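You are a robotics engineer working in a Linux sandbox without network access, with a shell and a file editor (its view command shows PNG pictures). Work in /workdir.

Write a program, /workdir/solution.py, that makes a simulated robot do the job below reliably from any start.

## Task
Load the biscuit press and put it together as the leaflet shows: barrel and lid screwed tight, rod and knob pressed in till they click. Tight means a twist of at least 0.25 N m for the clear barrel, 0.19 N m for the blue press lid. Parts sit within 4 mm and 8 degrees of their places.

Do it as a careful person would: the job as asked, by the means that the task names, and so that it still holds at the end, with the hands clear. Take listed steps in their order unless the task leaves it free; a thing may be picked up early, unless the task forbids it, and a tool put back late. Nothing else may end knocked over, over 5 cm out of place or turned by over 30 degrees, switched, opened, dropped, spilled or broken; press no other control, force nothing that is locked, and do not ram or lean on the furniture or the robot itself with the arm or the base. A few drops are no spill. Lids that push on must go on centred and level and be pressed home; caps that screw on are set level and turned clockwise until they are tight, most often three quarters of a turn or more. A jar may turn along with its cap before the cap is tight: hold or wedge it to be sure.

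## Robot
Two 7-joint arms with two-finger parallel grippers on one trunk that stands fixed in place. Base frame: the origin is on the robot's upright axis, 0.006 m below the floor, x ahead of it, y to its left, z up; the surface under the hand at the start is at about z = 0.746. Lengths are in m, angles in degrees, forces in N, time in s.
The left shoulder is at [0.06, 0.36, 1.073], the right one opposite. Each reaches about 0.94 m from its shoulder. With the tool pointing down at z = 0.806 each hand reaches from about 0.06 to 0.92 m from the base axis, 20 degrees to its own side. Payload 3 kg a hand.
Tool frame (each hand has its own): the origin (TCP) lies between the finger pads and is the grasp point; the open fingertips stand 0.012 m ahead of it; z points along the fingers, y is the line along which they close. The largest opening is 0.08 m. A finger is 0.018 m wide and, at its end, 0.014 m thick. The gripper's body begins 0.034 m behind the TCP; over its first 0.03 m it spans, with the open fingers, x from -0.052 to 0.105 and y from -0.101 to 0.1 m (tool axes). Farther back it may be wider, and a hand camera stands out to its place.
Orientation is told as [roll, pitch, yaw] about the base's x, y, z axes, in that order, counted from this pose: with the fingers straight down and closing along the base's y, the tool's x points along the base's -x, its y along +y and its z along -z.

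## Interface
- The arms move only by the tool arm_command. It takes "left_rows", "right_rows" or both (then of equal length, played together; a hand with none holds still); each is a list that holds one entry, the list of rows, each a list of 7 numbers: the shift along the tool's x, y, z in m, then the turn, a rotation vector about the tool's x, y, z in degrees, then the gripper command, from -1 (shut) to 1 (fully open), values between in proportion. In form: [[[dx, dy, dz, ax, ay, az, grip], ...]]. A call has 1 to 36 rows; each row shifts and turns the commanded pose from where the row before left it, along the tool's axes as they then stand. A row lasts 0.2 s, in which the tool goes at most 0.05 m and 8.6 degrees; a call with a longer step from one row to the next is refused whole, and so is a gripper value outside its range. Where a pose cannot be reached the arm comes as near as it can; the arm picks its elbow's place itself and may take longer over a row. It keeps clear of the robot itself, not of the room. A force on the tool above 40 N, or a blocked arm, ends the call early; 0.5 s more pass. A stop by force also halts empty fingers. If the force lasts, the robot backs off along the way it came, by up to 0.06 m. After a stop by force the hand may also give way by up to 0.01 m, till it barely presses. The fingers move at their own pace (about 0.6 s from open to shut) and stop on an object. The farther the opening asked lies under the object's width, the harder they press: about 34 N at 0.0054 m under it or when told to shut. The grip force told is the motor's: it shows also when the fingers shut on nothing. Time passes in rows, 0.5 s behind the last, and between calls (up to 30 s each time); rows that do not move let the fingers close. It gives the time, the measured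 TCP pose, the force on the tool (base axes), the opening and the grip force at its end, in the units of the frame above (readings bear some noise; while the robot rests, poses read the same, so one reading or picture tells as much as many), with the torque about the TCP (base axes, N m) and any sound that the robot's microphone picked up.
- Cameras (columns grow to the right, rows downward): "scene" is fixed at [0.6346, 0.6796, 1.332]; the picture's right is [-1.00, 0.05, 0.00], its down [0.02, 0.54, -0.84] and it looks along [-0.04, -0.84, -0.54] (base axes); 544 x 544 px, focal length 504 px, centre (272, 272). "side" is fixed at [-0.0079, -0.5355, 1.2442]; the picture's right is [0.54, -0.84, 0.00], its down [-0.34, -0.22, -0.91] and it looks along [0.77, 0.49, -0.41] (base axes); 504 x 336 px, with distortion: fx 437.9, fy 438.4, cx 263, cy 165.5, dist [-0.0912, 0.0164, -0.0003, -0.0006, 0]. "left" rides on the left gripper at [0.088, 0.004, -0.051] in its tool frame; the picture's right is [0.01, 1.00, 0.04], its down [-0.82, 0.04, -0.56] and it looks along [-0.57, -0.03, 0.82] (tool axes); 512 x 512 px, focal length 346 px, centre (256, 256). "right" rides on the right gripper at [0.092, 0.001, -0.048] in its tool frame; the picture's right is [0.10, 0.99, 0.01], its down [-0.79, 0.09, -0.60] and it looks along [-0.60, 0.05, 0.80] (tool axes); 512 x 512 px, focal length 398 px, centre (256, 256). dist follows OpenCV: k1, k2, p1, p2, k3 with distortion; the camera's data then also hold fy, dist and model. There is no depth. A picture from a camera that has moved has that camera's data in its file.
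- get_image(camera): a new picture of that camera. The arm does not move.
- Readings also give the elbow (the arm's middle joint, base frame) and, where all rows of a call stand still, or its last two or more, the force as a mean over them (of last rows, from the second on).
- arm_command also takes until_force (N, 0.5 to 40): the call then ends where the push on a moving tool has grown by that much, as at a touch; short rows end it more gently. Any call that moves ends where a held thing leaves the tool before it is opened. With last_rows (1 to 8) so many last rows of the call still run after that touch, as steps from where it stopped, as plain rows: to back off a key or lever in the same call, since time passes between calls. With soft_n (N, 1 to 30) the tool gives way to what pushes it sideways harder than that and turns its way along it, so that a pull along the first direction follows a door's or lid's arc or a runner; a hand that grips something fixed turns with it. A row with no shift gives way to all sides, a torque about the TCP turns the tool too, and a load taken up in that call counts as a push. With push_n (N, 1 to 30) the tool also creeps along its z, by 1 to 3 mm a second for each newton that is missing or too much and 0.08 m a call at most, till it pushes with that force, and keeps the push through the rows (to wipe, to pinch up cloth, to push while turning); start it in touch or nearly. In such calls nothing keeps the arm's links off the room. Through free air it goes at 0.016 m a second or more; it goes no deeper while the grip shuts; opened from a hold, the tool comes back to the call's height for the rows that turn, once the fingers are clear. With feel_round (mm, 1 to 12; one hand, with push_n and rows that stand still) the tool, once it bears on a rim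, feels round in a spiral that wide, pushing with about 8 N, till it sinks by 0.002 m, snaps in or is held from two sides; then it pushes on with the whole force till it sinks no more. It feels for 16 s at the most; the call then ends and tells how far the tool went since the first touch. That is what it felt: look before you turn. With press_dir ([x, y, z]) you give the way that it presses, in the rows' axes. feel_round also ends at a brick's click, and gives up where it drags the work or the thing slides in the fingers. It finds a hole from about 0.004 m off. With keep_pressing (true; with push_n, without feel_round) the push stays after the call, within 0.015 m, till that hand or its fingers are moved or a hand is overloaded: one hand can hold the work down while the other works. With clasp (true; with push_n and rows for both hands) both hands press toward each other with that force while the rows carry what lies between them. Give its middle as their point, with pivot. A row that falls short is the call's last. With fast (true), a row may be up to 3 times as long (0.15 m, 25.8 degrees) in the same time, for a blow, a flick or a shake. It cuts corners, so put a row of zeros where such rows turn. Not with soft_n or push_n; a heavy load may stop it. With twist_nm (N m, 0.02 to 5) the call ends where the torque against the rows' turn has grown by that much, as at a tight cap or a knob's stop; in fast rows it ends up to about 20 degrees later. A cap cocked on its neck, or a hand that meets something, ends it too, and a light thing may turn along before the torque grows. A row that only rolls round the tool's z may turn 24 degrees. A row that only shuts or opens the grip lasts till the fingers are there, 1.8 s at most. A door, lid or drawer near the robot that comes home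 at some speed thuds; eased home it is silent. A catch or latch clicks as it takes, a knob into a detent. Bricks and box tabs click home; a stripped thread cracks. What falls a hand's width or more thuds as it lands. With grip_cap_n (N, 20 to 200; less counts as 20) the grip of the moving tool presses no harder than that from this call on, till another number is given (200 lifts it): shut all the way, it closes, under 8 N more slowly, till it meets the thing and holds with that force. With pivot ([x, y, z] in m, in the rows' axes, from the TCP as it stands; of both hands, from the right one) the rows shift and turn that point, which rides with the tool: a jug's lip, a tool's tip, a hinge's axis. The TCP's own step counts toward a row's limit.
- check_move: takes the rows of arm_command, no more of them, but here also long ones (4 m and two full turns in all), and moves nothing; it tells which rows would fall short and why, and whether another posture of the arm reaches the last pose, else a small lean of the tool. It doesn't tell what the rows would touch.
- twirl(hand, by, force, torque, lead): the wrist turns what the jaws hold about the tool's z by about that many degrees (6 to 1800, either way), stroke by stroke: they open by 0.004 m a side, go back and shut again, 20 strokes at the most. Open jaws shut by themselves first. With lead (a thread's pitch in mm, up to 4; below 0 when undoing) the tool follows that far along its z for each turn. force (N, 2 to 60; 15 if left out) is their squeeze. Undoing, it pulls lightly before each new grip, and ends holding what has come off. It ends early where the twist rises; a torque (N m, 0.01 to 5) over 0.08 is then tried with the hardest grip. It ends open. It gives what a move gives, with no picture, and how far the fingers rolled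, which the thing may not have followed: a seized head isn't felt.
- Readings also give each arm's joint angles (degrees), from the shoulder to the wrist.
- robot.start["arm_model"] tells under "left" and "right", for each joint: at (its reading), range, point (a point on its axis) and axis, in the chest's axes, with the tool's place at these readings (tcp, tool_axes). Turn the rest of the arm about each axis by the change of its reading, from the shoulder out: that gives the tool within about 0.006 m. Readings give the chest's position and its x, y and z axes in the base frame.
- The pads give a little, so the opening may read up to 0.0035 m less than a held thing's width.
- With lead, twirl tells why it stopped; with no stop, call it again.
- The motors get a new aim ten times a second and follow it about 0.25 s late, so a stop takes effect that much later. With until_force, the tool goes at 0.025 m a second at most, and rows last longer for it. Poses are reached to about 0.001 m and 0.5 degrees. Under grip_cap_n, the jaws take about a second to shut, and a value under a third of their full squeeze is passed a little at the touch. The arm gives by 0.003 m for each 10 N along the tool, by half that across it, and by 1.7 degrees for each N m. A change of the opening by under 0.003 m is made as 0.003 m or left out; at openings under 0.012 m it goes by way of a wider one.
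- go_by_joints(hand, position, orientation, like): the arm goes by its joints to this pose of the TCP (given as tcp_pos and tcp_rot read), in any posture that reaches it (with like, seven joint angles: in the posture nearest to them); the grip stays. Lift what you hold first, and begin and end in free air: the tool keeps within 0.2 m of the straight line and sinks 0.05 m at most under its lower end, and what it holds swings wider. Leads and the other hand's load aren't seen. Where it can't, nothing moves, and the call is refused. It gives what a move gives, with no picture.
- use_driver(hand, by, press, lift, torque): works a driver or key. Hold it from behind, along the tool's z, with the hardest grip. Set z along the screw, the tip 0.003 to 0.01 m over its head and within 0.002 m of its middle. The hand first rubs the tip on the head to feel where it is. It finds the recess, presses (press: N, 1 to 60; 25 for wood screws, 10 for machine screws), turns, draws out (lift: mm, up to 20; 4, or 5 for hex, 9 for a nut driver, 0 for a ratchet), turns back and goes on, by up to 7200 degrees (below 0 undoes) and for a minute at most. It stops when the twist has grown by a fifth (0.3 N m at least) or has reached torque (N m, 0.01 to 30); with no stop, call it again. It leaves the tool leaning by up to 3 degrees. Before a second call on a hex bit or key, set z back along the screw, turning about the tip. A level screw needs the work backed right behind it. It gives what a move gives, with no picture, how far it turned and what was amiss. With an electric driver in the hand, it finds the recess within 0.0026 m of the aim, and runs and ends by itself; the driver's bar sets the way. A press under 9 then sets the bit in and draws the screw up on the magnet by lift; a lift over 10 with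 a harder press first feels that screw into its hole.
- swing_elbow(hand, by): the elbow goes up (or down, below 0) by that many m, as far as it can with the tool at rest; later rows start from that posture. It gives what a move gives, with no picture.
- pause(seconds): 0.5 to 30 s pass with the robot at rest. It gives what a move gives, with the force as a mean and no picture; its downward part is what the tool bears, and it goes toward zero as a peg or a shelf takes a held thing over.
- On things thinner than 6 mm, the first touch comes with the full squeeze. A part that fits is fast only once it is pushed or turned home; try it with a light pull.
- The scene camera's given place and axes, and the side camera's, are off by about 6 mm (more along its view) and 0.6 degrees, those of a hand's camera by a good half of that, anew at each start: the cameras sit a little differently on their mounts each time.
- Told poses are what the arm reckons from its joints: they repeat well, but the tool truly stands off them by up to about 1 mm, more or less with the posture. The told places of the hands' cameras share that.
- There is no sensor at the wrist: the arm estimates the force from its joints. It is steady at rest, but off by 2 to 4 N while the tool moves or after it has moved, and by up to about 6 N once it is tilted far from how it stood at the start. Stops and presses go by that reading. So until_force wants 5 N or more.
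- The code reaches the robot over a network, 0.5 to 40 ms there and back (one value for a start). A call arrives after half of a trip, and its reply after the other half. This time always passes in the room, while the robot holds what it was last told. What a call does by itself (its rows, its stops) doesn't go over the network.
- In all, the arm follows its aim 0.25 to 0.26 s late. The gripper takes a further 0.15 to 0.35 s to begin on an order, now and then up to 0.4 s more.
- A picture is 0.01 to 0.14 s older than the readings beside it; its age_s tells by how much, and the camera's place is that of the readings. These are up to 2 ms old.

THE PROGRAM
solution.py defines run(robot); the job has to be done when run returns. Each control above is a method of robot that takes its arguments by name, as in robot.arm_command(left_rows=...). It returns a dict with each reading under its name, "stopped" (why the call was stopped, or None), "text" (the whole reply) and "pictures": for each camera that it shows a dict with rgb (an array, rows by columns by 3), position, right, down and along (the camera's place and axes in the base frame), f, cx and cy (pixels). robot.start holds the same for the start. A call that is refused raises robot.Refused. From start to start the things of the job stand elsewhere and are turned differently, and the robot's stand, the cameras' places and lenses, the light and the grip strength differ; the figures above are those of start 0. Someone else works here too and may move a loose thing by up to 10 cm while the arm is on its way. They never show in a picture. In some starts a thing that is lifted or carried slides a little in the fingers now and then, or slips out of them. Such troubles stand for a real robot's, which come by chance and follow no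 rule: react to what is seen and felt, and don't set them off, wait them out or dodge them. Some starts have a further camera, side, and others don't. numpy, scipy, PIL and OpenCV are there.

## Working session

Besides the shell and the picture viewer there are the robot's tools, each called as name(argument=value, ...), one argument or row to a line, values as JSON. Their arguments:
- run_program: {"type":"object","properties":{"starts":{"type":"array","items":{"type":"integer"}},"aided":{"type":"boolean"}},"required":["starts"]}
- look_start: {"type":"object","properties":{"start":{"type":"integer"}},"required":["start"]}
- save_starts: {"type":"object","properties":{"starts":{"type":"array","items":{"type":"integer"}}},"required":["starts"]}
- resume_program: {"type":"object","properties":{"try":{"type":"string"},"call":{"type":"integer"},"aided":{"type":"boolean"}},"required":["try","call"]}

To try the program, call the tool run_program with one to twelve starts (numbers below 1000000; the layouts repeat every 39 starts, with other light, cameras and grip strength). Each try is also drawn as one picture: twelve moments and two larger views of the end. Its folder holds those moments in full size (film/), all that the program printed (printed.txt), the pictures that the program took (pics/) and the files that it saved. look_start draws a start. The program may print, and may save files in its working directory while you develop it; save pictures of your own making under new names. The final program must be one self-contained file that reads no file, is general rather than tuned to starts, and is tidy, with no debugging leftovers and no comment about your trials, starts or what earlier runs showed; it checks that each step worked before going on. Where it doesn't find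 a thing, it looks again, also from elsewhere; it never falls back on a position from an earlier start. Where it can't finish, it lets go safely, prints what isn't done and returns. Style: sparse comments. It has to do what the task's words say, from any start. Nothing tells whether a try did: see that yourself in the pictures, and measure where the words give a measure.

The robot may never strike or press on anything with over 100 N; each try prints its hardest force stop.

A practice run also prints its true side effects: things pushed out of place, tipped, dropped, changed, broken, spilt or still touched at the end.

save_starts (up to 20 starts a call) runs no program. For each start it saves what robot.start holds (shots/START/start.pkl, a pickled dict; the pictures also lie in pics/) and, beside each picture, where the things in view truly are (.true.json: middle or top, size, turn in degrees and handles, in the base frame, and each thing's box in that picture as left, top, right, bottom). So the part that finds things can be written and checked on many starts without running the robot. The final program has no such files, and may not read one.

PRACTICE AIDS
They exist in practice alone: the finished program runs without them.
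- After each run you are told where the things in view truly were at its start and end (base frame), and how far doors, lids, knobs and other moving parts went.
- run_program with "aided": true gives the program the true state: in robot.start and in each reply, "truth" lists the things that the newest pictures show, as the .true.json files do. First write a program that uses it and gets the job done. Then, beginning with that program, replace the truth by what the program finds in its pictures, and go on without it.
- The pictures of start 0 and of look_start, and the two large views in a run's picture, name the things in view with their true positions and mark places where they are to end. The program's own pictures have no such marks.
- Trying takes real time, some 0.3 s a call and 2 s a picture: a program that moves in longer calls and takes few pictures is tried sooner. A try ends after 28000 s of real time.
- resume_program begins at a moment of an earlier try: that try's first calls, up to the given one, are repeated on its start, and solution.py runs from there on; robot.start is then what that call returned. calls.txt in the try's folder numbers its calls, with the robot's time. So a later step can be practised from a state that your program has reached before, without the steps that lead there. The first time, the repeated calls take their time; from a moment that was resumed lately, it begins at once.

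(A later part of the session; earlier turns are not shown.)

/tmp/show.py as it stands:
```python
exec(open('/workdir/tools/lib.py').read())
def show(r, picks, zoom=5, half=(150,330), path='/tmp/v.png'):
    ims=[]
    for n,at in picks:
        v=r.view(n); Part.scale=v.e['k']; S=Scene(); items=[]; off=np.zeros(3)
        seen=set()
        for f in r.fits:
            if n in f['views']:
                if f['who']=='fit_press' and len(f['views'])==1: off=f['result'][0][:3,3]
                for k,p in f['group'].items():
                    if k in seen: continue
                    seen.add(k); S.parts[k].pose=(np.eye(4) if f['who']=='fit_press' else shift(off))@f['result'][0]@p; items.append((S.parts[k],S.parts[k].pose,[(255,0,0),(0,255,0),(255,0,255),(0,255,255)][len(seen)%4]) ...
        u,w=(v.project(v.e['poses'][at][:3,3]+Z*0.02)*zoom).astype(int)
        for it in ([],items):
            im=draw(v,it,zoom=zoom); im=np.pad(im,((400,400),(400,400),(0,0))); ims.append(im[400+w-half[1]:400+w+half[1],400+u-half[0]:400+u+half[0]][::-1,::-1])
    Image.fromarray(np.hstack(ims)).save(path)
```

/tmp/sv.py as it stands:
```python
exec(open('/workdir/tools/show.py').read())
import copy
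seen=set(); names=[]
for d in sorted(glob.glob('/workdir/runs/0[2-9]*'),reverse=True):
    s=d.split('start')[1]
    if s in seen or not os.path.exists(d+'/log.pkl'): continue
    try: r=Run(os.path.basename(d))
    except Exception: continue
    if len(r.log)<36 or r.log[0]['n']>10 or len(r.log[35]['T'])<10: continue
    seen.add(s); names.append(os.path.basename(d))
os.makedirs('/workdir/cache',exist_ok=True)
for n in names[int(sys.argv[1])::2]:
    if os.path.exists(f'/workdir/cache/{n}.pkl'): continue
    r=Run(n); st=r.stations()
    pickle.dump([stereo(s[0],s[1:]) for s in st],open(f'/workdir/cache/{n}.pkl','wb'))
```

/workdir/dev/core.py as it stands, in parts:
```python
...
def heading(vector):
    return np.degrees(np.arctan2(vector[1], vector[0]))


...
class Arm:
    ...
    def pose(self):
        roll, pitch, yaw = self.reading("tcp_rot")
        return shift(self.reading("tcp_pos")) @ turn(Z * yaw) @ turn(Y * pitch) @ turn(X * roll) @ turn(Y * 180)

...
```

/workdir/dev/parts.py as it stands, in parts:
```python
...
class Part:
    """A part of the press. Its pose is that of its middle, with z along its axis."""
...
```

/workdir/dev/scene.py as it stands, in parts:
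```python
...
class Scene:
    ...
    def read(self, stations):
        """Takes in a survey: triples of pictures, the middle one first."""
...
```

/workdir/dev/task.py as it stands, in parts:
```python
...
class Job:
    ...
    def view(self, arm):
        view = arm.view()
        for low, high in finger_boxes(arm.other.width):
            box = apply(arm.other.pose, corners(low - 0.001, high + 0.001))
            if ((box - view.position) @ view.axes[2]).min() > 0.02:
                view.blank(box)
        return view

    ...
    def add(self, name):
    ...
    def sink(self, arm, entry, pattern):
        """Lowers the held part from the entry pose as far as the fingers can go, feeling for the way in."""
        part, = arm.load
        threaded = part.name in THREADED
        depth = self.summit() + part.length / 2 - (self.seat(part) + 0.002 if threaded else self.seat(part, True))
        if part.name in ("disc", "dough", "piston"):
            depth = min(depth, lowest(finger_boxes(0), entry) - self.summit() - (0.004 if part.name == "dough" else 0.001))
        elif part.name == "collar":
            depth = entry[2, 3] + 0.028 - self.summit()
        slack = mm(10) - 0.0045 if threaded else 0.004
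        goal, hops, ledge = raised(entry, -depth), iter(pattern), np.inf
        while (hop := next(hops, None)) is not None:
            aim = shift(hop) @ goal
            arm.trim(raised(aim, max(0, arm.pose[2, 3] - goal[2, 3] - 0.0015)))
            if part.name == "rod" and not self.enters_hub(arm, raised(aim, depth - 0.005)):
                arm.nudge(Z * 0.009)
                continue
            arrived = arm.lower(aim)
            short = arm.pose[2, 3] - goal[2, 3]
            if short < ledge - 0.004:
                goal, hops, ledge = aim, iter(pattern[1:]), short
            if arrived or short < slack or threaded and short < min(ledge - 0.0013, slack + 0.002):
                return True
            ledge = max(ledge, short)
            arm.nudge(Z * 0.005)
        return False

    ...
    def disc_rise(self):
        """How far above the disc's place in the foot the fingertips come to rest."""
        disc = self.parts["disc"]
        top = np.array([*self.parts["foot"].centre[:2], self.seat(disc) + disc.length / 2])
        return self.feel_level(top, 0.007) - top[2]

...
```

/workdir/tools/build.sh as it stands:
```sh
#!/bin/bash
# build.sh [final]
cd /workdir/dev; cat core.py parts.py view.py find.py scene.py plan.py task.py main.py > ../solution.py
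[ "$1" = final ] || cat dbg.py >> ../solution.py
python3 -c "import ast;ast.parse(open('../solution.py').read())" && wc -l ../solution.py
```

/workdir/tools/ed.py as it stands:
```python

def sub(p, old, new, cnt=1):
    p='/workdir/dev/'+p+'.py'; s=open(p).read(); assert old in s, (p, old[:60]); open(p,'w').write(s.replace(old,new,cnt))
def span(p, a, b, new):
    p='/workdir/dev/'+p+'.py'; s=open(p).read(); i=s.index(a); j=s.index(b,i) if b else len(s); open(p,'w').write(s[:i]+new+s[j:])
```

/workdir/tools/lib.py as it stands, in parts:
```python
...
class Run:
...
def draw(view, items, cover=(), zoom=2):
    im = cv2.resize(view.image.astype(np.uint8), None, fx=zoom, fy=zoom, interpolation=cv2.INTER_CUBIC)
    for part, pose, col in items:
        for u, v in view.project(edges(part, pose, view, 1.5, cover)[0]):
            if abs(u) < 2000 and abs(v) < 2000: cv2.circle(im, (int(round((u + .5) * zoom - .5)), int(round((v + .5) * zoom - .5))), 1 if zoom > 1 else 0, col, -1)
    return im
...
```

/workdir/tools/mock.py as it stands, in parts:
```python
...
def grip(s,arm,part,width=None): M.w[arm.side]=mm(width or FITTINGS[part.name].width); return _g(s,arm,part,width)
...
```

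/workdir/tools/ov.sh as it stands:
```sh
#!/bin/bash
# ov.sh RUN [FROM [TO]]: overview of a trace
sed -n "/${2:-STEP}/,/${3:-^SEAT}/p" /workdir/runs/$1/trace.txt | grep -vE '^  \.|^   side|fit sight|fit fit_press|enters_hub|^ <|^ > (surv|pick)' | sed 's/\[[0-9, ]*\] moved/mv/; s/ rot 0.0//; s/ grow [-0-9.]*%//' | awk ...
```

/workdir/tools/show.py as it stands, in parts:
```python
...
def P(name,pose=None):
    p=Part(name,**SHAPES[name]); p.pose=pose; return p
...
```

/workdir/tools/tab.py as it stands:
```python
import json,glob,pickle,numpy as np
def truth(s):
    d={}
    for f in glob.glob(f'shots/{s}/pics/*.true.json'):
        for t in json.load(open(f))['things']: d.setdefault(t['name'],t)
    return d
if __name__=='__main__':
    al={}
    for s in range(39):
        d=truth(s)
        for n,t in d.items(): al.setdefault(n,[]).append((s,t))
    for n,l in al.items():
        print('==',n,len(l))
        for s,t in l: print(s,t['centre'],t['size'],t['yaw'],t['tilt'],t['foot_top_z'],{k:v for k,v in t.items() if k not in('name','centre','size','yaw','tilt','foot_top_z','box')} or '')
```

```bash
cd /workdir && cat tools/show.py tools/lib.py | head -90; cat tools/mock.py
```

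```text
exec(open('/workdir/tools/lib.py').read())
def side(r, f):
    """views of fit f, displaced as in the run"""
    vs=[]
    for n in f['views']:
        v=r.view(n); Part.scale=v.e['k']
        for g in r.fits:
            if g['who']=='fit_press' and g['views']==[n] and g['freedom'][0]==0: v.displace(-g['result'][0][:3,3])
        vs.append(v)
    return vs
def crop(v, items, at, zoom=5, half=(150,250)):
    u,w=(v.project(at)*zoom).astype(int); im=np.pad(draw(v,items,zoom=zoom),((600,600),(600,600),(0,0)))
    return im[600+w-half[1]:600+w+half[1],600+u-half[0]:600+u+half[0]][::-1,::-1]
def P(name,pose=None):
    p=Part(name,**SHAPES[name]); p.pose=pose; return p
cv2.setNumThreads(1)
NOM=dict(foot=(58,25),dough=(39,80),handle=(84,16),barrel=(48,100),rod=(12,92),lid=(58,26),piston=(40.5,28))
def truek(r):
    T=r.log[-1]['T']; a=np.array([[T[n]['size'][0],T[n]['size'][2]] for n in NOM if n in T]).ravel(); b=np.ravel([NOM[n] for n in NOM if n in T]); return 1000*a@b/(b@b)
class Fake:
    def __init__(s,start): s.start=start
def job_at(r,call):
    L=pickle.load(open(r.dir+'/log.pkl','rb')); st=L[2][call]; job=Job(Fake(L[3])); job.rig.reply=st['reply']
    S = job.scene; Part.scale, S.table, S.clutter, S.bare = st['k'], st['table'], st['clutter'], st['bare']; S.press[:] = [S.parts[n] for n in st['press']]
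    for n, (pose, stand) in st['parts'].items(): S.parts[n].pose, S.parts[n].stand = pose, stand
    for a, d in zip(job.arms, st['arms']): a.__dict__.update(d); a.load = {S.parts[n]: g for n, g in d['load'].items()}
    return job
import os; os.environ['OMP_NUM_THREADS']='1'
import pickle, json, glob, sys, time
from PIL import Image
for _m in 'core parts view find scene plan task main'.split():
    exec(compile(open(f'/workdir/dev/{_m}.py').read(), f'/workdir/dev/{_m}.py', 'exec'))
np.set_printoptions(precision=4, suppress=True, linewidth=160)
def F(v, k=1000, d=1): return '[' + ' '.join(f'{x * k:.{d}f}' for x in np.ravel(v)) + ']'
class Run:
    def __init__(s, name):
        s.dir = glob.glob(f'/workdir/runs/{name}')[0]
        s.log, s.fits = pickle.load(open(s.dir + '/log.pkl', 'rb'))[:2]
        files = [f for f in sorted(glob.glob(s.dir + '/pics/*.png'), key=lambda f: int(os.path.basename(f).split('_')[0])) if not os.path.basename(f).startswith('000')]
        s.byn = {e['n']: e for e in s.log}
        files = [f for f in files if 'scene' not in f]
        for e, f in zip(s.log, files if s.log[0]['n'] < 10 else files[len(files) - len(s.log):]): e['file'] = f
        s.errors = {}
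    def view(s, n, error=None):
        e = s.byn[n]
        if os.path.exists(f'{s.dir}/more/{n}.png'): e['file'] = f'{s.dir}/more/{n}.png'
        if 'cam' in e: m, f, c = e['cam']; p = dict(position=m[:3, 3], right=m[:3, 0], down=m[:3, 1], along=m[:3, 2], f=f, cx=c[0] + .5, cy=c[1] + .5)
        else: p = json.load(open(e['file'][:-4] + '.json'))
        p['rgb'] = np.array(Image.open(e['file']).convert('RGB'))
        if error is None: error = s.errors.setdefault((e['side'], e['error'].tobytes()), e['error'].copy())
        v = View(p, e['tool'], e['width'], error); v.n = n; v.side = e['side']; v.e = e
        if 'other' in e and not e['load']:
            for low, high in finger_boxes(e['other'][1]):
                box = apply(e['other'][0], corners(low - 0.001, high + 0.001))
                if ((box - v.position) @ v.axes[2]).min() > 0.02: v.blank(box)
        return v
    def stations(s, first=0, count=12):
        vs = [s.view(e['n']) for e in s.log[first:first + 3 * count]]
        return [(vs[i + 1], vs[i], vs[i + 2]) for i in range(0, len(vs), 3)]
def draw(view, items, cover=(), zoom=2):
    im = cv2.resize(view.image.astype(np.uint8), None, fx=zoom, fy=zoom, interpolation=cv2.INTER_CUBIC)
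    for part, pose, col in items:
        for u, v in view.project(edges(part, pose, view, 1.5, cover)[0]):
            if abs(u) < 2000 and abs(v) < 2000: cv2.circle(im, (int(round((u + .5) * zoom - .5)), int(round((v + .5) * zoom - .5))), 1 if zoom > 1 else 0, col, -1)
    return im
def cloudmap(scene, path, px=1000):
    im = np.full((int(1.0 * px), int(1.5 * px), 3), 255, np.uint8)
    def uv(p): return int((0.75 - p[1]) * px), int((1.15 - p[0]) * px)
    if len(scene.bare):
        for c in scene.CELLS[scene.bare]: cv2.circle(im, uv(c), 4, (235, 235, 220), -1)
    cl = scene.clutter[np.argsort(scene.clutter[:, 2])]
    cols = cv2.applyColorMap(np.uint8(np.clip(cl[:, 2] / 0.1, 0, 1) * 255)[:, None], cv2.COLORMAP_JET)[:, 0, ::-1]
    for p, c in zip(cl, cols): cv2.circle(im, uv(p), 2, tuple(map(int, c)), -1)
    for part in scene.placed():
        for p in part.surface(): cv2.circle(im, uv(p), 1, (0, 0, 0), -1)
        cv2.putText(im, part.name, uv(part.centre), 0, 0.45, (200, 0, 200), 1)
    Image.fromarray(im).save(path)
"""Kinematic dry run of the planner on the true layouts."""
import pickle,sys,time,traceback; sys.path.insert(0,'tools')
from tab import truth
for f in 'core parts view find scene plan task main'.split(): exec(compile(open(f'dev/{f}.py').read(),f'dev/{f}.py','exec'))
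cv2.setNumThreads(1)
class Mock:
    def __init__(s,st):
        s.start=st; s.r={k:v for k,v in st.items() if k not in('pictures',)}; s.r['stopped']=None; s.t=0; s.calls=0; s.pics=0; s.w={}
        s.p={h:tool_pose(st[h+'_tcp_pos']) for h in('left','right')}
    def get_image(s,camera): s.pics+=1; return s.start
    def arm_command(s,**a):
        h='left' if 'left_rows' in a else 'right'; s.calls+=1; s.t+=.5
        assert 1<=len(a[h+'_rows'][0])<=36
        for r in a[h+'_rows'][0]:
            assert np.linalg.norm(r[:3])<=.05 and np.linalg.norm(r[3:6])<=(24 if np.abs(r[:5]).max()<1e-6 else 8.6),r
            s.p[h]=s.p[h]@shift(r[:3])@turn(r[3:6]); s.t+=.2
        s.r=dict(s.r); s.r[h+'_tcp_pos']=s.p[h][:3,3]; s.r[h+'_tcp_rot']=Rotation.from_matrix((s.p[h]@turn(Y*180))[:3,:3]).as_euler('xyz',degrees=True)
        s.r[h+'_gripper_width']=max((r[6]+1)*.04,s.w.get(h,0)); s.r[h+'_finger_force']=5; s.r['heard']='snap'
        if (r[6]+1)*.04>s.w.get(h,0)+.002: s.w[h]=0
        return s.r
def short(n): return 'dough' if 'dough' in n else n.split()[-1]
def read(S,stations):
    S.table=zt; Part.scale=k; pts=[np.zeros((0,3))]
    for n,t in TT.items():
        if short(n) in SHAPES and 'biscuit' not in n:
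            S.parts[short(n)].pose=shift(t['centre'])@turn(Z*t['yaw'])@(turn(Y*90) if short(n)=='barrel' else np.eye(4)); continue
        a,b,c=t['size']; g=np.stack(np.meshgrid(np.arange(-a/2,a/2+.004,.007),np.arange(-b/2,b/2+.004,.007),[0.]),-1).reshape(-1,3); P=shift([*t['centre'][:2],0])@turn(Z*t['yaw'])
        g[:,2]=t['foot_top_z'][1]-zt
        if 'leaflet' in n: g[:,2]=np.minimum(c,(g[:,1]*np.sign(P[0,1])+b/2)*1.96)
        if max(a,b)<.6: pts.append(apply(P,g))
    S.clutter=np.concatenate(pts); C=np.array([t['centre'] for t in TT.values()]); nn=min(circle(np.arange(-18,19.)),key=lambda n:np.ptp(C@n)); S.bare=(S.CELLS@nn>(C@nn).min()-.2)&(abs(S.CELLS[:,1])<.6)
Scene.read=read
fit=lambda *a,**k: Fit(np.eye(4),0,np.zeros(6),1,1)
settle=lambda part,views,pose,*a,**k: (1,pose)
_l=Arm.lower
def lower(a,goal):
    who=traceback.extract_stack()[-2]
    if who.name=='try_lid': goal=raised(goal,.008 if '0.006' in who.line else .005 if st%4<2 else .011)
    return _l(a,goal)
Arm.lower=lower
Job.touch_table=lambda s,spot:None
_v=Planner.watch
def vantage(s,arm,point,bearing):
    _v(s,arm,point,bearing); t=arm.pose; e=apply(t,arm.eye)-point; sw=round((heading(e)-bearing+180)%360-180); r=round(100*np.hypot(*e[:2])); sl=round(np.degrees(np.arctan2(e[2],np.hypot(*e[:2])))); out.append('<'+(f's{sw}' if sw else '')+(f'r{r}' if r>24 else '')+(f'e{sl}' if sl!=26 else '')+'>'); return t
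Planner.watch=vantage
_g=Job.grip
def grip(s,arm,part,width=None): M.w[arm.side]=mm(width or FITTINGS[part.name].width); return _g(s,arm,part,width)
Job.grip=grip
def screw(s,arm,part,middle,span,turned=0,holder=None):
    r=s.plan.room(arm,[turn(Z*a,part.centre)@middle for a in np.linspace(-span/2,span/2,9)],OPEN,s.press)[0]; out.append(f'screw{r.min()*1000:.0f}'); arm.move(turn(Z*-span/2,part.centre)@middle); grip(s,arm,part); return .006*(turned==0)
Job.screw=screw
_p=Job.pick
def pick(s,part,*a):
    arm=_p(s,part,*a); t=np.degrees(np.arcsin(-arm.pose[2,0]*-1)); r=s.plan.room(arm,raised(arm.pose,-.03),arm.width+.008,[part])[0][0]
    out.append(f"{part.name[:3]}{arm.side[0].upper()}{'' if abs(t)<1 else round(t)}"+(f'({r*1000:.0f})' if r<.004 else '')); return arm
Job.pick=pick
_t=Planner.travel
def travel(s,arm,goal,opening=None):
    try: _t(s,arm,goal,opening)
    except Cramped:
        e=lambda p:np.round([*p[:3,3]*1000,*Rotation.from_matrix((p@turn(Y*180))[:3,:3]).as_euler('xyz',degrees=True)]).astype(int)
        print('   ',st,arm.side,e(arm.pose),e(goal),''.join('!' if r<-.5 else 'x' if r<=0 else '.' for r in s.room(arm,[arm.pose,*s.route(arm,goal,max(arm.pose[2,3],goal[2,3])+.15,True,.15)],max(arm.width,arm.opening),stretch=.008)[0])); raise
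Planner.travel=travel
for st in map(int,sys.argv[1:]):
    TT=truth(st); zt=TT['press foot']['foot_top_z'][0] if 'press foot' in TT else TT['blue press lid']['foot_top_z'][0]; k=TT['clear barrel']['size'][2]/.1
    M=Mock(pickle.load(open(f'shots/{st}/start.pkl','rb'))); job=Job(M); out=[]; t0=time.time()
    for name,step in job.steps():
        try: step()
        except Trouble as e: out.append(f'FAIL[{name}: {e} @{[f.name for f in traceback.extract_tb(e.__traceback__)][-4:-1]}]'); break
    print(st,np.round(job.parts["foot"].centre[:2],2),*out,f'| {M.t:.0f}s {M.calls}c {M.pics}p cpu{time.time()-t0:.0f}',flush=True)
```

```bash
cd /workdir && cat > /tmp/a.py <<'EOF'
exec(open('/workdir/tools/show.py').read())
r=Run('058_start154')
f=[f for f in r.fits if f['views']==[423,426]][0]
ims=[]
for n in f['views']:
    v=r.view(n); Part.scale=v.e['k']; p=P('barrel',f['group']['barrel']); t=v.e['T']['barrel']; print(t)
    ims.append(draw(v,[(p,p.pose,(255,0,0)),(p,f['result'][0]@p.pose,(0,255,0))],zoom=2))
Image.fromarray(np.hstack(ims)).resize((1600,800)).save('/tmp/m.png')
print(heading(p.pose[:3,2]))
EOF
python3 /tmp/a.py
```

```text
{'name': 'clear barrel', 'centre': [0.494, 0.239, 0.762], 'size': [0.048, 0.048, 0.101], 'yaw': -28.0, 'tilt': 90, 'foot_top_z': [0.732, 0.793], 'call': 423}
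{'name': 'clear barrel', 'centre': [0.494, 0.239, 0.762], 'size': [0.048, 0.048, 0.101], 'yaw': -28.0, 'tilt': 90, 'foot_top_z': [0.732, 0.793], 'call': 426}
-120.3
```

View /tmp/m.png

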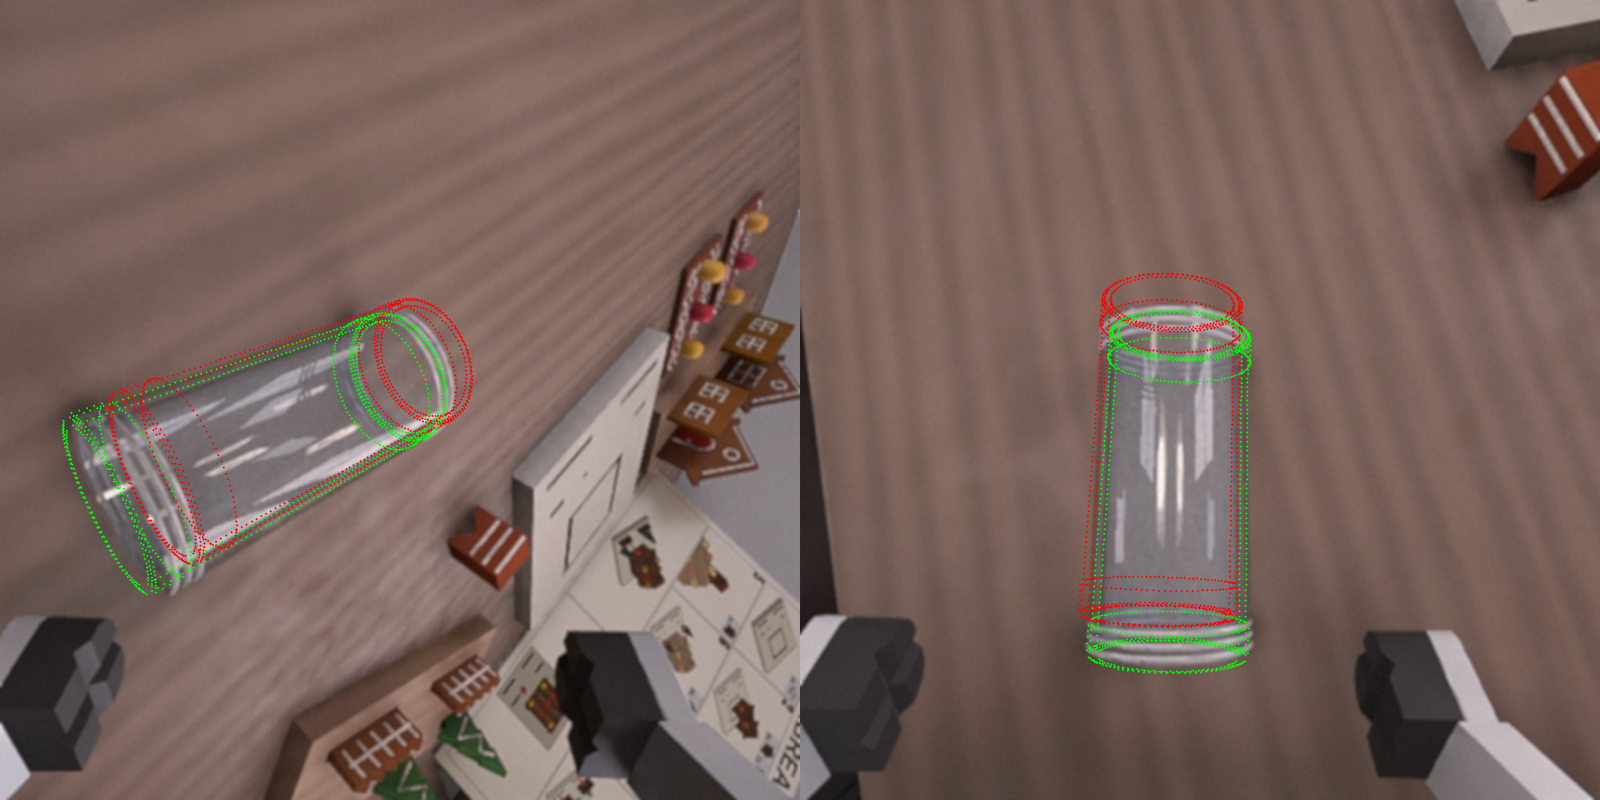

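```bash
cd /workdir && python3 - <<'EOF'
exec(open('/workdir/tools/ed.py').read())
sub('task', """        while (hop := next(hops, None)) is not None:
            aim""", """        for _ in range(45):
            if (hop := next(hops, None)) is None:
                break
            aim""")
s=open('tools/mock.py').read()
s=s.replace("def grip(s,arm,part,width=None):","def grip(s,arm,part,width=None,gently=False):")
s=s.replace("Job.touch_table=lambda s,spot:None","Job.touch_table=lambda s,spot:None\nJob.fit_disc=lambda s:(s.add('disc'),s.disc_rise())")
open('tools/mock.py','w').write(s)
EOF
bash tools/build.sh; cat tools/mockall.sh tools/svall.sh; (time bash tools/mockall.sh) 2>&1 | tail -22 | cut -c1-250
```

```text
2046 ../solution.py
export OMP_NUM_THREADS=1; python3 -W ignore tools/mock.py $(seq 0 2 38) > /tmp/a.txt 2>&1 & python3 -W ignore tools/mock.py $(seq 1 2 38) > /tmp/b.txt 2>&1; wait; cat /tmp/a.txt /tmp/b.txt | sort -n > /tmp/mock.txt; grep -E 'FAIL|screw-|Error' /tmp/mock.txt | sed 's/<[^>]*>//g; s/  */ /g' | cut -c1-230
cd /workdir; (timeout 570 python3 -W ignore tools/sv.py $1 0 > /tmp/a.txt 2>&1 & timeout 570 python3 -W ignore tools/sv.py $1 1 > /tmp/b.txt 2>&1; wait); cat /tmp/a.txt /tmp/b.txt | sort | cut -c1-120

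real	8m51.401s
user	17m12.438s
sys	0m4.632s
```

```bash
cd /workdir; cat tools/sv.py | head -30
```

```text
"""First surveys of logged runs, with cached stereo: sv.py PART[,PART] [half]"""
exec(open('/workdir/tools/show.py').read())
want=sys.argv[1].split(','); files=sorted(glob.glob('/workdir/cache/*.pkl'))
if len(sys.argv)>2: files=files[int(sys.argv[2])::2] if len(sys.argv[2])==1 else [f for f in files if sys.argv[2] in f]
_spot=Scene.spot
def spot(s,part,views,lost=()):
    ok=_spot(s,part,views,lost); t=T[part.name]; c=np.array(t['centre'])
    good=max([x[0] for x in s.found if x[2] is not None and np.linalg.norm(x[2][:3,3]-c)<0.012],default=0); bad=max([x[0] for x in s.found if x[2] is not None and np.linalg.norm(x[2][:3,3]-c)>0.025],default=0)
    wrong=not ok or np.linalg.norm(part.centre-c)>0.012
    if part.name in want or wrong: out.append('%s%s %.2f/%.2f'%('WRONG '*int(wrong),part.name,good,bad)+' '+F(max([x for x in s.found if x[0]==bad],key=lambda x:x[0])[2][:3,3]-c,d=0)*int(bad>0.7*good))
    return ok
Scene.spot=spot
for f in files:
    n=os.path.basename(f)[:-4]; r=Run(n); scans=iter(pickle.load(open(f,'rb'))); stereo=lambda *a: next(scans); Part.scale=1.0; T=r.log[35]['T']; out=[]
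    S=Scene(); S.read(r.stations()); high=S.clutter[(S.clutter[:,2]>0.09)]
    lone=sum(cKDTree(high).query_ball_point(high,0.04,return_length=True)<25) if len(high) else 0
    print(n,*out,'looks %.2f'%S.looks[S.parts['rod']],flush=True)
```

run_program(
  starts=[164,165,166,167,168,169,170,171],
  aided=true,
)

```text
start 164: the program ran to its end; ended at 1204 s after 999 calls; force stops 1, the hardest at 40 N; side effects: none; picture: runs/059_start164/film.png
truly, at the start (base frame, m): press foot middle [0.299, 0.186, 0.754], turned 166.0 degrees; star disc middle [0.516, 0.179, 0.776], turned -64.0 degrees; chilled dough log middle [0.663, 0.092, 0.784], turned 144.0 degrees; white piston middle [0.43, 0.287, 0.756], turned -119.0 degrees; red dosing collar middle [0.582, -0.053, 0.751], turned 70.0 degrees; black cross handle middle [0.626, 0.159, 0.749], turned 179.0 degrees; clear barrel middle [0.466, -0.066, 0.767], turned -105.0 degrees; piston rod middle [0.524, 0.097, 0.794], turned -85.0 degrees; blue press lid middle [0.78, -0.175, 0.755], turned -39.0 degrees; blue end knob middle [0.757, 0.097, 0.751], turned 134.0 degrees; red lollipop middle [0.702, 0.397, 0.779], turned -94.0 degrees; biscuit fence middle [0.647, 0.42, 0.765], turned -94.0 degrees; biscuit tree middle [0.707, 0.465, 0.78], turned -94.0 degrees; biscuit chimney middle [0.552, 0.484, 0.76], turned -137.0 degrees; biscuit rack middle [0.678, 0.465, 0.749], turned -94.0 degrees; biscuit fence middle [0.653, 0.514, 0.765], turned -94.0 degrees
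truly, at the end (base frame, m): press foot middle [0.36, 0.08, 0.754], turned 166.0 degrees; star disc middle [0.36, 0.079, 0.755], turned -95.0 degrees; chilled dough log middle [0.663, 0.092, 0.784], turned 144.0 degrees; white piston middle [0.43, 0.287, 0.756], turned -119.0 degrees; red dosing collar middle [0.582, -0.053, 0.751], turned 70.0 degrees; black cross handle middle [0.626, 0.159, 0.749], turned 179.0 degrees; clear barrel middle [0.386, -0.119, 0.817], turned -82.0 degrees; piston rod middle [0.532, 0.1, 0.794], turned -94.0 degrees; blue press lid middle [0.386, -0.119, 0.755], turned -44.0 degrees; blue end knob middle [0.757, 0.097, 0.751], turned 134.0 degrees; biscuit chimney middle [0.552, 0.484, 0.76], turned -137.0 degrees; biscuit fence middle [0.647, 0.42, 0.765], turned -94.0 degrees; biscuit fence middle [0.653, 0.514, 0.765], turned -94.0 degrees; red lollipop middle [0.702, 0.397, 0.779], turned -94.0 degrees; biscuit tree middle [0.707, 0.465, 0.78], turned -94.0 degrees; biscuit rack middle [0.678, 0.465, 0.749], turned -94.0 degrees
Could not screw in the barrel: the barrel is not where it was seen
Could not screw in the barrel: the press is not where it was
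Could not screw in the barrel: the lid is not where it was seen
Could not screw in the barrel: the lid is not where it was seen
Could not screw in the barrel: the lid is not to be seen
Could not screw in the barrel: the lid is not to be seen
Not done: screw in the barrel, load the dough, put in the piston, click in the rod, screw on the lid, slip on the collar, slip on the handle, click on the knob

start 165: the program ran to its end; ended at 933 s after 850 calls; force stops 4, the hardest at 57 N; side effects: none; picture: runs/059_start165/film.png
truly, at the start (base frame, m): press foot middle [0.694, 0.067, 0.75], turned 82.0 degrees; star disc middle [0.576, 0.15, 0.771], turned 134.0 degrees; chilled dough log middle [0.682, 0.232, 0.779], turned 58.0 degrees; white piston middle [0.785, -0.213, 0.752], turned 108.0 degrees; red dosing collar middle [0.785, -0.017, 0.747], turned -122.0 degrees; black cross handle middle [0.591, -0.11, 0.746], turned 147.0 degrees; clear barrel middle [0.683, -0.051, 0.762], turned -141.0 degrees; piston rod middle [0.596, 0.079, 0.79], turned -128.0 degrees; blue press lid middle [0.681, -0.171, 0.751], turned -85.0 degrees; blue end knob middle [0.498, 0.002, 0.747], turned -98.0 degrees; red lollipop middle [0.65, 0.329, 0.777], turned -98.0 degrees; biscuit fence middle [0.593, 0.357, 0.762], turned -98.0 degrees; biscuit tree middle [0.66, 0.401, 0.778], turned -98.0 degrees; parts holder middle [0.584, 0.119, 0.753], turned -73.0 degrees; biscuit rack middle [0.63, 0.403, 0.746], turned -98.0 degrees; biscuit fence middle [0.607, 0.456, 0.762], turned -98.0 degrees
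truly, at the end (base frame, m): press foot middle [0.415, 0.0, 0.75], turned 82.0 degrees; star disc middle [0.415, 0.0, 0.751], turned -1.0 degrees; chilled dough log middle [0.682, 0.232, 0.779], turned 58.0 degrees; white piston middle [0.785, -0.213, 0.752], turned 108.0 degrees; red dosing collar middle [0.785, -0.017, 0.747], turned -122.0 degrees; black cross handle middle [0.606, -0.099, 0.746], turned 148.0 degrees; clear barrel middle [0.651, -0.188, 0.79], turned -1.0 degrees; piston rod middle [0.596, 0.079, 0.79], turned -128.0 degrees; blue press lid middle [0.651, -0.188, 0.853], turned -116.0 degrees; blue end knob middle [0.498, 0.002, 0.747], turned -98.0 degrees; biscuit chimney middle [0.518, 0.492, 0.757], turned -71.0 degrees; biscuit fence middle [0.593, 0.357, 0.762], turned -98.0 degrees; biscuit fence middle [0.607, 0.456, 0.762], turned -98.0 degrees; red lollipop middle [0.65, 0.329, 0.777], turned -98.0 degrees; biscuit tree middle [0.66, 0.401, 0.778], turned -98.0 degrees; biscuit rack middle [0.63, 0.403, 0.746], turned -98.0 degrees
Could not screw in the barrel: the right arm stopped on its way
Could not screw in the barrel: the barrel is not to be seen
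Could not screw in the barrel: the barrel cannot be taken
Could not screw in the barrel: the barrel cannot be taken
Could not screw in the barrel: the barrel cannot be taken
Could not screw in the barrel: the barrel cannot be taken
Not done: screw in the barrel, load the dough, put in the piston, click in the rod, screw on the lid, slip on the collar, slip on the handle, click on the knob

start 166: the program ran to its end; ended at 1845 s after 1254 calls; force stops 0; side effects: none; picture: runs/059_start166/film.png
truly, at the start (base frame, m): press foot middle [0.575, -0.247, 0.743], turned 93.0 degrees; star disc middle [0.66, 0.018, 0.763], turned 49.0 degrees; chilled dough log middle [0.82, 0.098, 0.77], turned -118.0 degrees; white piston middle [0.656, -0.242, 0.744], turned -6.0 degrees; red dosing collar middle [0.727, -0.275, 0.739], turned -44.0 degrees; black cross handle middle [0.76, -0.184, 0.738], turned -58.0 degrees; clear barrel middle [0.668, 0.177, 0.754], turned -166.0 degrees; piston rod middle [0.638, -0.046, 0.78], turned -128.0 degrees; blue press lid middle [0.658, -0.165, 0.743], turned -151.0 degrees; blue end knob middle [0.816, 0.005, 0.74], turned -108.0 degrees; parts holder middle [0.651, -0.009, 0.746], turned -109.0 degrees; red lollipop middle [0.827, 0.238, 0.77], turned -105.0 degrees; biscuit fence middle [0.774, 0.272, 0.755], turned -105.0 degrees; biscuit chimney middle [0.715, 0.382, 0.75], turned -71.0 degrees
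truly, at the end (base frame, m): press foot middle [0.484, 0.01, 0.743], turned 45.0 degrees; star disc middle [0.484, 0.01, 0.744], turned -105.0 degrees; chilled dough log middle [0.483, 0.01, 0.785], turned 172.0 degrees; white piston middle [0.483, 0.011, 0.838], turned 66.0 degrees; red dosing collar middle [0.484, 0.01, 0.869], turned 25.0 degrees; black cross handle middle [0.483, 0.01, 0.91], turned 0.0 degrees; clear barrel middle [0.484, 0.01, 0.795], turned -149.0 degrees; piston rod middle [0.483, 0.011, 0.882], turned -54.0 degrees; blue press lid middle [0.484, 0.01, 0.847], turned 88.0 degrees; blue end knob middle [0.483, 0.011, 0.927], turned -138.0 degrees
Could not screw in the barrel: something is in the fingers' way
Could not screw in the barrel: the barrel is not where it was seen

start 167: the program ran to its end; ended at 1431 s after 934 calls; force stops 0; side effects: none; picture: runs/059_start167/film.png
truly, at the start (base frame, m): press foot middle [0.562, 0.003, 0.747], turned -67.0 degrees; star disc middle [0.52, 0.354, 0.766], turned 96.0 degrees; chilled dough log middle [0.686, 0.212, 0.774], turned 148.0 degrees; white piston middle [0.694, -0.083, 0.748], turned -31.0 degrees; red dosing collar middle [0.622, 0.065, 0.744], turned 121.0 degrees; black cross handle middle [0.645, 0.298, 0.743], turned -147.0 degrees; clear barrel middle [0.487, 0.143, 0.758], turned -74.0 degrees; piston rod middle [0.529, 0.289, 0.783], turned -114.0 degrees; blue press lid middle [0.815, 0.025, 0.748], turned -60.0 degrees; blue end knob middle [0.618, -0.035, 0.744], turned -56.0 degrees; parts holder middle [0.522, 0.327, 0.75], turned -79.0 degrees; red lollipop middle [0.635, 0.548, 0.774], turned -103.0 degrees; biscuit fence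 middle [0.582, 0.58, 0.76], turned -103.0 degrees; press leaflet middle [0.833, 0.347, 0.865], turned -85.0 degrees; biscuit tree middle [0.651, 0.617, 0.775], turned -103.0 degrees; biscuit rack middle [0.622, 0.622, 0.744], turned -103.0 degrees
truly, at the end (base frame, m): press foot middle [0.478, -0.031, 0.747], turned -72.0 degrees; star disc middle [0.479, -0.031, 0.748], turned -44.0 degrees; chilled dough log middle [0.477, -0.032, 0.788], turned 67.0 degrees; white piston middle [0.478, -0.031, 0.84], turned 43.0 degrees; red dosing collar middle [0.478, -0.031, 0.87], turned 45.0 degrees; black cross handle middle [0.478, -0.031, 0.909], turned -179.0 degrees; clear barrel middle [0.478, -0.031, 0.798], turned -39.0 degrees; piston rod middle [0.478, -0.031, 0.882], turned 170.0 degrees; blue press lid middle [0.478, -0.031, 0.849], turned 172.0 degrees; blue end knob middle [0.478, -0.031, 0.927], turned -41.0 degrees; parts holder middle [0.522, 0.327, 0.75], turned -79.0 degrees; red lollipop middle [0.635, 0.548, 0.774], turned -103.0 degrees; biscuit fence middle [0.582, 0.58, 0.76], turned -103.0 degrees; biscuit chimney middle [0.472, 0.681, 0.754], turned -89.0 degrees; biscuit tree middle [0.651, 0.617, 0.775], turned -103.0 degrees; biscuit rack middle [0.622, 0.622, 0.744], turned -103.0 degrees

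start 168: the program ran to its end; ended at 2306 s after 1825 calls; force stops 0; side effects: none; picture: runs/059_start168/film.png
truly, at the start (base frame, m): press foot middle [0.576, -0.524, 0.742], turned 120.0 degrees; star disc middle [0.773, -0.167, 0.761], turned -101.0 degrees; chilled dough log middle [0.727, -0.041, 0.768], turned 28.0 degrees; white piston middle [0.587, -0.334, 0.744], turned -154.0 degrees; red dosing collar middle [0.861, -0.174, 0.739], turned 66.0 degrees; black cross handle middle [0.641, -0.425, 0.738], turned -178.0 degrees; clear barrel middle [0.82, -0.326, 0.753], turned -123.0 degrees; piston rod middle [0.738, -0.223, 0.777], turned 148.0 degrees; blue press lid middle [0.46, -0.366, 0.743], turned 38.0 degrees; blue end knob middle [0.622, -0.368, 0.739], turned -152.0 degrees; biscuit chimney middle [0.673, 0.167, 0.75], turned -84.0 degrees; roof slab middle [0.836, 0.515, 0.742], turned -104.0 degrees
truly, at the end (base frame, m): press foot middle [0.478, 0.002, 0.742], turned 34.0 degrees; star disc middle [0.478, 0.002, 0.743], turned 157.0 degrees; chilled dough log middle [0.478, 0.001, 0.782], turned 101.0 degrees; white piston middle [0.478, 0.002, 0.833], turned -59.0 degrees; red dosing collar middle [0.478, 0.002, 0.862], turned 178.0 degrees; black cross handle middle [0.478, 0.003, 0.901], turned 179.0 degrees; clear barrel middle [0.478, 0.002, 0.792], turned -170.0 degrees; piston rod middle [0.478, 0.003, 0.875], turned -146.0 degrees; blue press lid middle [0.478, 0.002, 0.842], turned -80.0 degrees; blue end knob middle [0.478, 0.003, 0.918], turned -75.0 degrees
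Could not stand the foot: the foot is not where it was seen
Could not screw in the barrel: there is no free way for the hand
Could not screw in the barrel: the lid slipped out of the fingers
Could not screw in the barrel: the barrel slipped out of the fingers
Could not screw in the barrel: the barrel slipped out of the fingers
Could not screw on the lid: the lid slipped out of the fingers
Could not screw on the lid: the lid slipped out of the fingers

start 169: the program ran to its end; ended at 1553 s after 1021 calls; force stops 0; side effects: none; picture: runs/059_start169/film.png
truly, at the start (base frame, m): press foot middle [0.581, 0.057, 0.744], turned -118.0 degrees; star disc middle [0.515, 0.209, 0.765], turned -65.0 degrees; chilled dough log middle [0.59, 0.196, 0.772], turned 68.0 degrees; white piston middle [0.396, 0.001, 0.746], turned 27.0 degrees; red dosing collar middle [0.609, 0.262, 0.741], turned 7.0 degrees; black cross handle middle [0.575, -0.154, 0.74], turned 4.0 degrees; clear barrel middle [0.742, 0.17, 0.756], turned -90.0 degrees; piston rod middle [0.502, 0.14, 0.782], turned 131.0 degrees; blue press lid middle [0.699, -0.123, 0.745], turned 16.0 degrees; blue end knob middle [0.653, 0.131, 0.741], turned 136.0 degrees; red lollipop middle [0.649, 0.448, 0.77], turned -123.0 degrees; biscuit fence middle [0.611, 0.496, 0.755], turned -123.0 degrees; biscuit chimney middle [0.51, 0.525, 0.751], turned -37.0 degrees; parts holder middle [0.511, 0.179, 0.747], turned -103.0 degrees; biscuit tree middle [0.687, 0.507, 0.771], turned -123.0 degrees; biscuit rack middle [0.662, 0.521, 0.74], turned -123.0 degrees
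truly, at the end (base frame, m): press foot middle [0.543, 0.014, 0.744], turned -173.0 degrees; star disc middle [0.543, 0.015, 0.745], turned 139.0 degrees; chilled dough log middle [0.542, 0.015, 0.787], turned -16.0 degrees; white piston middle [0.542, 0.014, 0.842], turned 99.0 degrees; red dosing collar middle [0.542, 0.014, 0.874], turned -68.0 degrees; black cross handle middle [0.542, 0.015, 0.916], turned -1.0 degrees; clear barrel middle [0.543, 0.014, 0.798], turned -10.0 degrees; piston rod middle [0.542, 0.014, 0.887], turned 88.0 degrees; blue press lid middle [0.543, 0.014, 0.852], turned 25.0 degrees; blue end knob middle [0.543, 0.014, 0.934], turned 60.0 degrees; biscuit chimney middle [0.51, 0.525, 0.751], turned -37.0 degrees; red lollipop middle [0.649, 0.448, 0.77], turned -123.0 degrees; biscuit fence middle [0.611, 0.496, 0.755], turned -123.0 degrees; biscuit tree middle [0.687, 0.507, 0.771], turned -123.0 degrees; biscuit rack middle [0.662, 0.521, 0.74], turned -123.0 degrees; parts holder middle [0.511, 0.179, 0.747], turned -103.0 degrees
Could not stand the foot: the foot is not where it was put

start 170: the program ran to its end; ended at 1505 s after 972 calls; force stops 0; side effects: none; picture: runs/059_start170/film.png
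truly, at the start (base frame, m): press foot middle [0.704, -0.217, 0.745], turned -61.0 degrees; star disc middle [0.591, 0.107, 0.765], turned 107.0 degrees; chilled dough log middle [0.751, 0.146, 0.773], turned 96.0 degrees; white piston middle [0.545, -0.291, 0.747], turned 150.0 degrees; red dosing collar middle [0.854, 0.001, 0.742], turned -76.0 degrees; black cross handle middle [0.673, -0.046, 0.741], turned 119.0 degrees; clear barrel middle [0.748, 0.031, 0.757], turned 139.0 degrees; piston rod middle [0.598, 0.039, 0.783], turned 178.0 degrees; blue press lid middle [0.579, -0.146, 0.746], turned 108.0 degrees; blue end knob middle [0.635, -0.053, 0.742], turned 141.0 degrees; red lollipop middle [0.82, 0.228, 0.773], turned -104.0 degrees; biscuit fence middle [0.766, 0.262, 0.758], turned -104.0 degrees; parts holder middle [0.596, 0.079, 0.748], turned -87.0 degrees; biscuit tree middle [0.837, 0.298, 0.774], turned -104.0 degrees; biscuit chimney middle [0.685, 0.388, 0.753], turned -69.0 degrees; biscuit rack middle [0.807, 0.303, 0.742], turned -104.0 degrees
truly, at the end (base frame, m): press foot middle [0.474, -0.01, 0.745], turned -87.0 degrees; star disc middle [0.474, -0.01, 0.746], turned 51.0 degrees; chilled dough log middle [0.473, -0.01, 0.788], turned 19.0 degrees; white piston middle [0.474, -0.009, 0.842], turned -145.0 degrees; red dosing collar middle [0.474, -0.009, 0.873], turned 24.0 degrees; black cross handle middle [0.473, -0.01, 0.914], turned -161.0 degrees; clear barrel middle [0.474, -0.01, 0.798], turned -95.0 degrees; piston rod middle [0.474, -0.009, 0.886], turned 105.0 degrees; blue press lid middle [0.474, -0.01, 0.851], turned -26.0 degrees; blue end knob middle [0.474, -0.009, 0.932], turned -131.0 degrees; biscuit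 chimney middle [0.685, 0.388, 0.753], turned -69.0 degrees

start 171: the program ran to its end; ended at 1952 s after 1381 calls; force stops 0; side effects: none; picture: runs/059_start171/film.png
truly, at the start (base frame, m): press foot middle [0.611, -0.283, 0.754], turned 94.0 degrees; star disc middle [0.616, -0.045, 0.775], turned 113.0 degrees; chilled dough log middle [0.846, -0.263, 0.783], turned 75.0 degrees; white piston middle [0.774, -0.423, 0.756], turned -173.0 degrees; red dosing collar middle [0.828, -0.081, 0.75], turned 134.0 degrees; black cross handle middle [0.83, -0.526, 0.749], turned 66.0 degrees; clear barrel middle [0.83, -0.183, 0.766], turned 11.0 degrees; piston rod middle [0.607, -0.121, 0.794], turned 100.0 degrees; blue press lid middle [0.596, -0.37, 0.755], turned 72.0 degrees; blue end knob middle [0.745, -0.205, 0.751], turned -4.0 degrees; parts holder middle [0.609, -0.079, 0.757], turned -92.0 degrees; biscuit chimney middle [0.759, 0.251, 0.76], turned -92.0 degrees
truly, at the end (base frame, m): press foot middle [0.481, -0.002, 0.754], turned 66.0 degrees; star disc middle [0.482, -0.002, 0.755], turned 102.0 degrees; chilled dough log middle [0.479, 0.0, 0.799], turned -148.0 degrees; white piston middle [0.481, -0.002, 0.856], turned -102.0 degrees; red dosing collar middle [0.481, -0.001, 0.889], turned -150.0 degrees; black cross handle middle [0.48, -0.002, 0.932], turned 0.0 degrees; clear barrel middle [0.481, -0.002, 0.81], turned -65.0 degrees; piston rod middle [0.481, -0.002, 0.903], turned 172.0 degrees; blue press lid middle [0.481, -0.002, 0.866], turned -148.0 degrees; blue end knob middle [0.481, -0.002, 0.951], turned 71.0 degrees
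Could not stand the foot: the foot is not where it was seen
Could not load the dough: the dough slipped out of the fingers
Could not screw on the lid: the lid slipped out of the fingers
```

```bash
cd /workdir; W=190 bash tools/ov.sh 059_start164 | head -60
```

```text
STEP 0 look over the table
   spot lid [780 -175 755] z1.0 0 score 0.69 rival 0.05 err [0 -0 -0] tilt 0
   spot dough [663 95 783] z1.0 0 score 0.70 rival 0.14 err [-0 3 -1] tilt 0
   spot disc [515 183 775] z1.0 31 score 0.71 rival 0.27 err [-1 4 -1] tilt 0
   spot piston [430 290 756] z1.0 0 score 0.64 rival 0.18 err [0 3 -0] tilt 0
   spot knob [755 98 752] z1.0 0 score 0.58 rival 0.05 err [-2 1 1] tilt 0
   spot collar [580 -50 751] z1.0 0 score 0.68 rival 0.22 err [-2 3 0] tilt 0
   spot foot [298 190 755] z1.0 0 score 0.64 rival 0.21 err [-1 4 1] tilt 0
   spot handle [625 162 750] z1.0 0 score 0.48 rival 0.28 err [-1 4 1] tilt 0
   spot rod [525 98 795] z1.0 4 score 0.87 rival 0.36 err [1 1 1] tilt 0
   spot barrel [465 -65 767] z0.0 0 score 0.34 rival 0.18 err [-1 1 -0] tilt 90
STEP 109 stand the foot
  fit locate foot mv [0.2 -1.0 -0.2] err [0.5 -0.2 0.6] tilt 0 score 0.74 0.78
 > set_down 125 right 
  fit calibrate foot mv [0.1 0.4 0.0] err [0.1 -0.1 0.8] tilt 0 mount [0.2 -0.9 -4.1] [0.06 0.53 0.02] score 0.75 0.74
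  fit calibrate foot mv [0.1 -0.1 0.0] err [0.2 -0.1 0.8] tilt 0 mount [-3.3 -2.0 2.0] [0.03 0.25 0.01] score 0.75 0.73
STEP 168 lay in the star disc
  fit locate disc mv [0.9 -1.0 0.0] err [-0.3 -0.1 0.1] tilt 0 score 0.82 0.84
  SIGHT disc shift [0.3 -0.3 0.2] turn [-0.1 -0.5 -0.0] relerr [0.4 0.6 0.1] blind [0.1 0.9 -0.1] tilt 0
 > sink 197 left  
  fit refined disc mv [0.2 0.4 0.3] err [0.1 0.9 1.0] tilt 0  score 0.58 0.55
STEP 217 screw in the barrel
 > try_lid 217
  fit locate barrel mv [1.6 -3.5 -0.1] rot 0.3 err [0.7 -0.4 -0.2] tilt 90 score 0.44 0.46
 > set_down 228 left 
  fit locate lid mv [-0.2 -1.6 0.1] err [0.1 -0.1 0.3] tilt 0 score 0.80 0.83
 > set_down 252 right
  fit locate lid mv [-0.2 0.0 0.3] err [-0.3 0.1 0.4] tilt 0 score 0.83 0.83
  SIGHT lid shift [0.1 -0.2 -0.3] turn [0.0 0.9 0.0] relerr [1.3 0.1 -0.1] blind [1.2 0.3 0.2] tilt 0
 > set_down 305 left 
  fit locate barrel mv [-8.5 10.3 1.8] err [-110.9 -258.2 27.6] tilt 88 score 0.03 0.00
FAILED 319 screw in the barrel Trouble('the barrel is not where it was seen') ['fit_barrel', 'add', 'insert', 'take', 'pick', 'locate']
   presence foot 0.72/1 barrel 0.04/289 dough 0.78/2 piston 0.65/3 rod 0.39/6 lid 0.19/17 collar 0.74/3 handle 0.62/2 knob 0.68/2
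   spot lid [518 300 772] z0.0 0 score 0.29 rival 0.08 err [1 1 1] tilt 88
   spot barrel [483 245 767] z0.0 0 score 0.21 rival 0.18 err [-3 0 -2] tilt 88
   press err [-0.6 2.5 0.7] score 0.71
STEP 428 screw in the barrel
 > try_lid 428
  fit locate barrel mv [6.2 -0.5 1.4] rot -0.2 err [-0.7 0.7 -0.9] tilt 88 score 0.47 0.45
 > set_down 438 right 
FAILED 451 screw in the barrel Trouble('the press is not where it was') ['fit_barrel', 'try_lid', 'look_over_press', 'locate_press', 'fit_press']
   presence foot 0.70/3 barrel 0.18/34 dough 0.78/2 piston 0.66/3 rod 0.36/6 lid 0.00/312 collar 0.72/3 handle 0.63/2 knob 0.70/2
   spot lid [415 2 755] z-1.0 0 score 0.15 rival 0.02 err [-6 0 0] tilt 180
   spot barrel [420 2 795] z1.0 0 score 0.38 rival 0.17 err [-1 0 -22] tilt 180
   press err [-3.1 0.0 0.7] score 0.66
STEP 562 screw in the barrel
 > try_lid 562
  fit locate barrel mv [-0.1 -0.6 3.9] err [0.8 0.1 -18.4] tilt 180 score 0.38 0.39
 > set_down 572 left 
  fit locate lid mv [-2.1 -15.1 -0.0] err [34.2 83.8 0.1](old) tilt 180 score 0.00 0.00
FAILED 592 screw in the barrel Trouble('the lid is not where it was seen') ['fit_barrel', 'try_lid', 'take', 'pick', 'locate']
   presence foot 0.73/3 barrel 0.57/22 dough 0.78/2 piston 0.64/3 rod 0.39/6 lid 0.00/105 collar 0.75/3 handle 0.60/2 knob 0.65/2
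   spot lid [380 -90 755] z-1.0 0 score 0.13 rival 0.03 err [-3 6 0] tilt 180
   press err [-0.6 2.5 0.7] score 0.72
STEP 701 screw in the barrel
 > try_lid 701
  fit locate barrel mv [-1.3 2.2 3.2] err [0.1 2.4 -19.1](old) tilt 180 score 0.42 0.44
 > set_down 711 right 
  fit locate lid mv [11.6 -7.1 -0.5] err [-70.2 59.5 -0.4] tilt 180 score 0.00 0.00
FAILED 731 screw in the barrel Trouble('the lid is not where it was seen') ['fit_barrel', 'try_lid', 'take', 'pick', 'locate']
```

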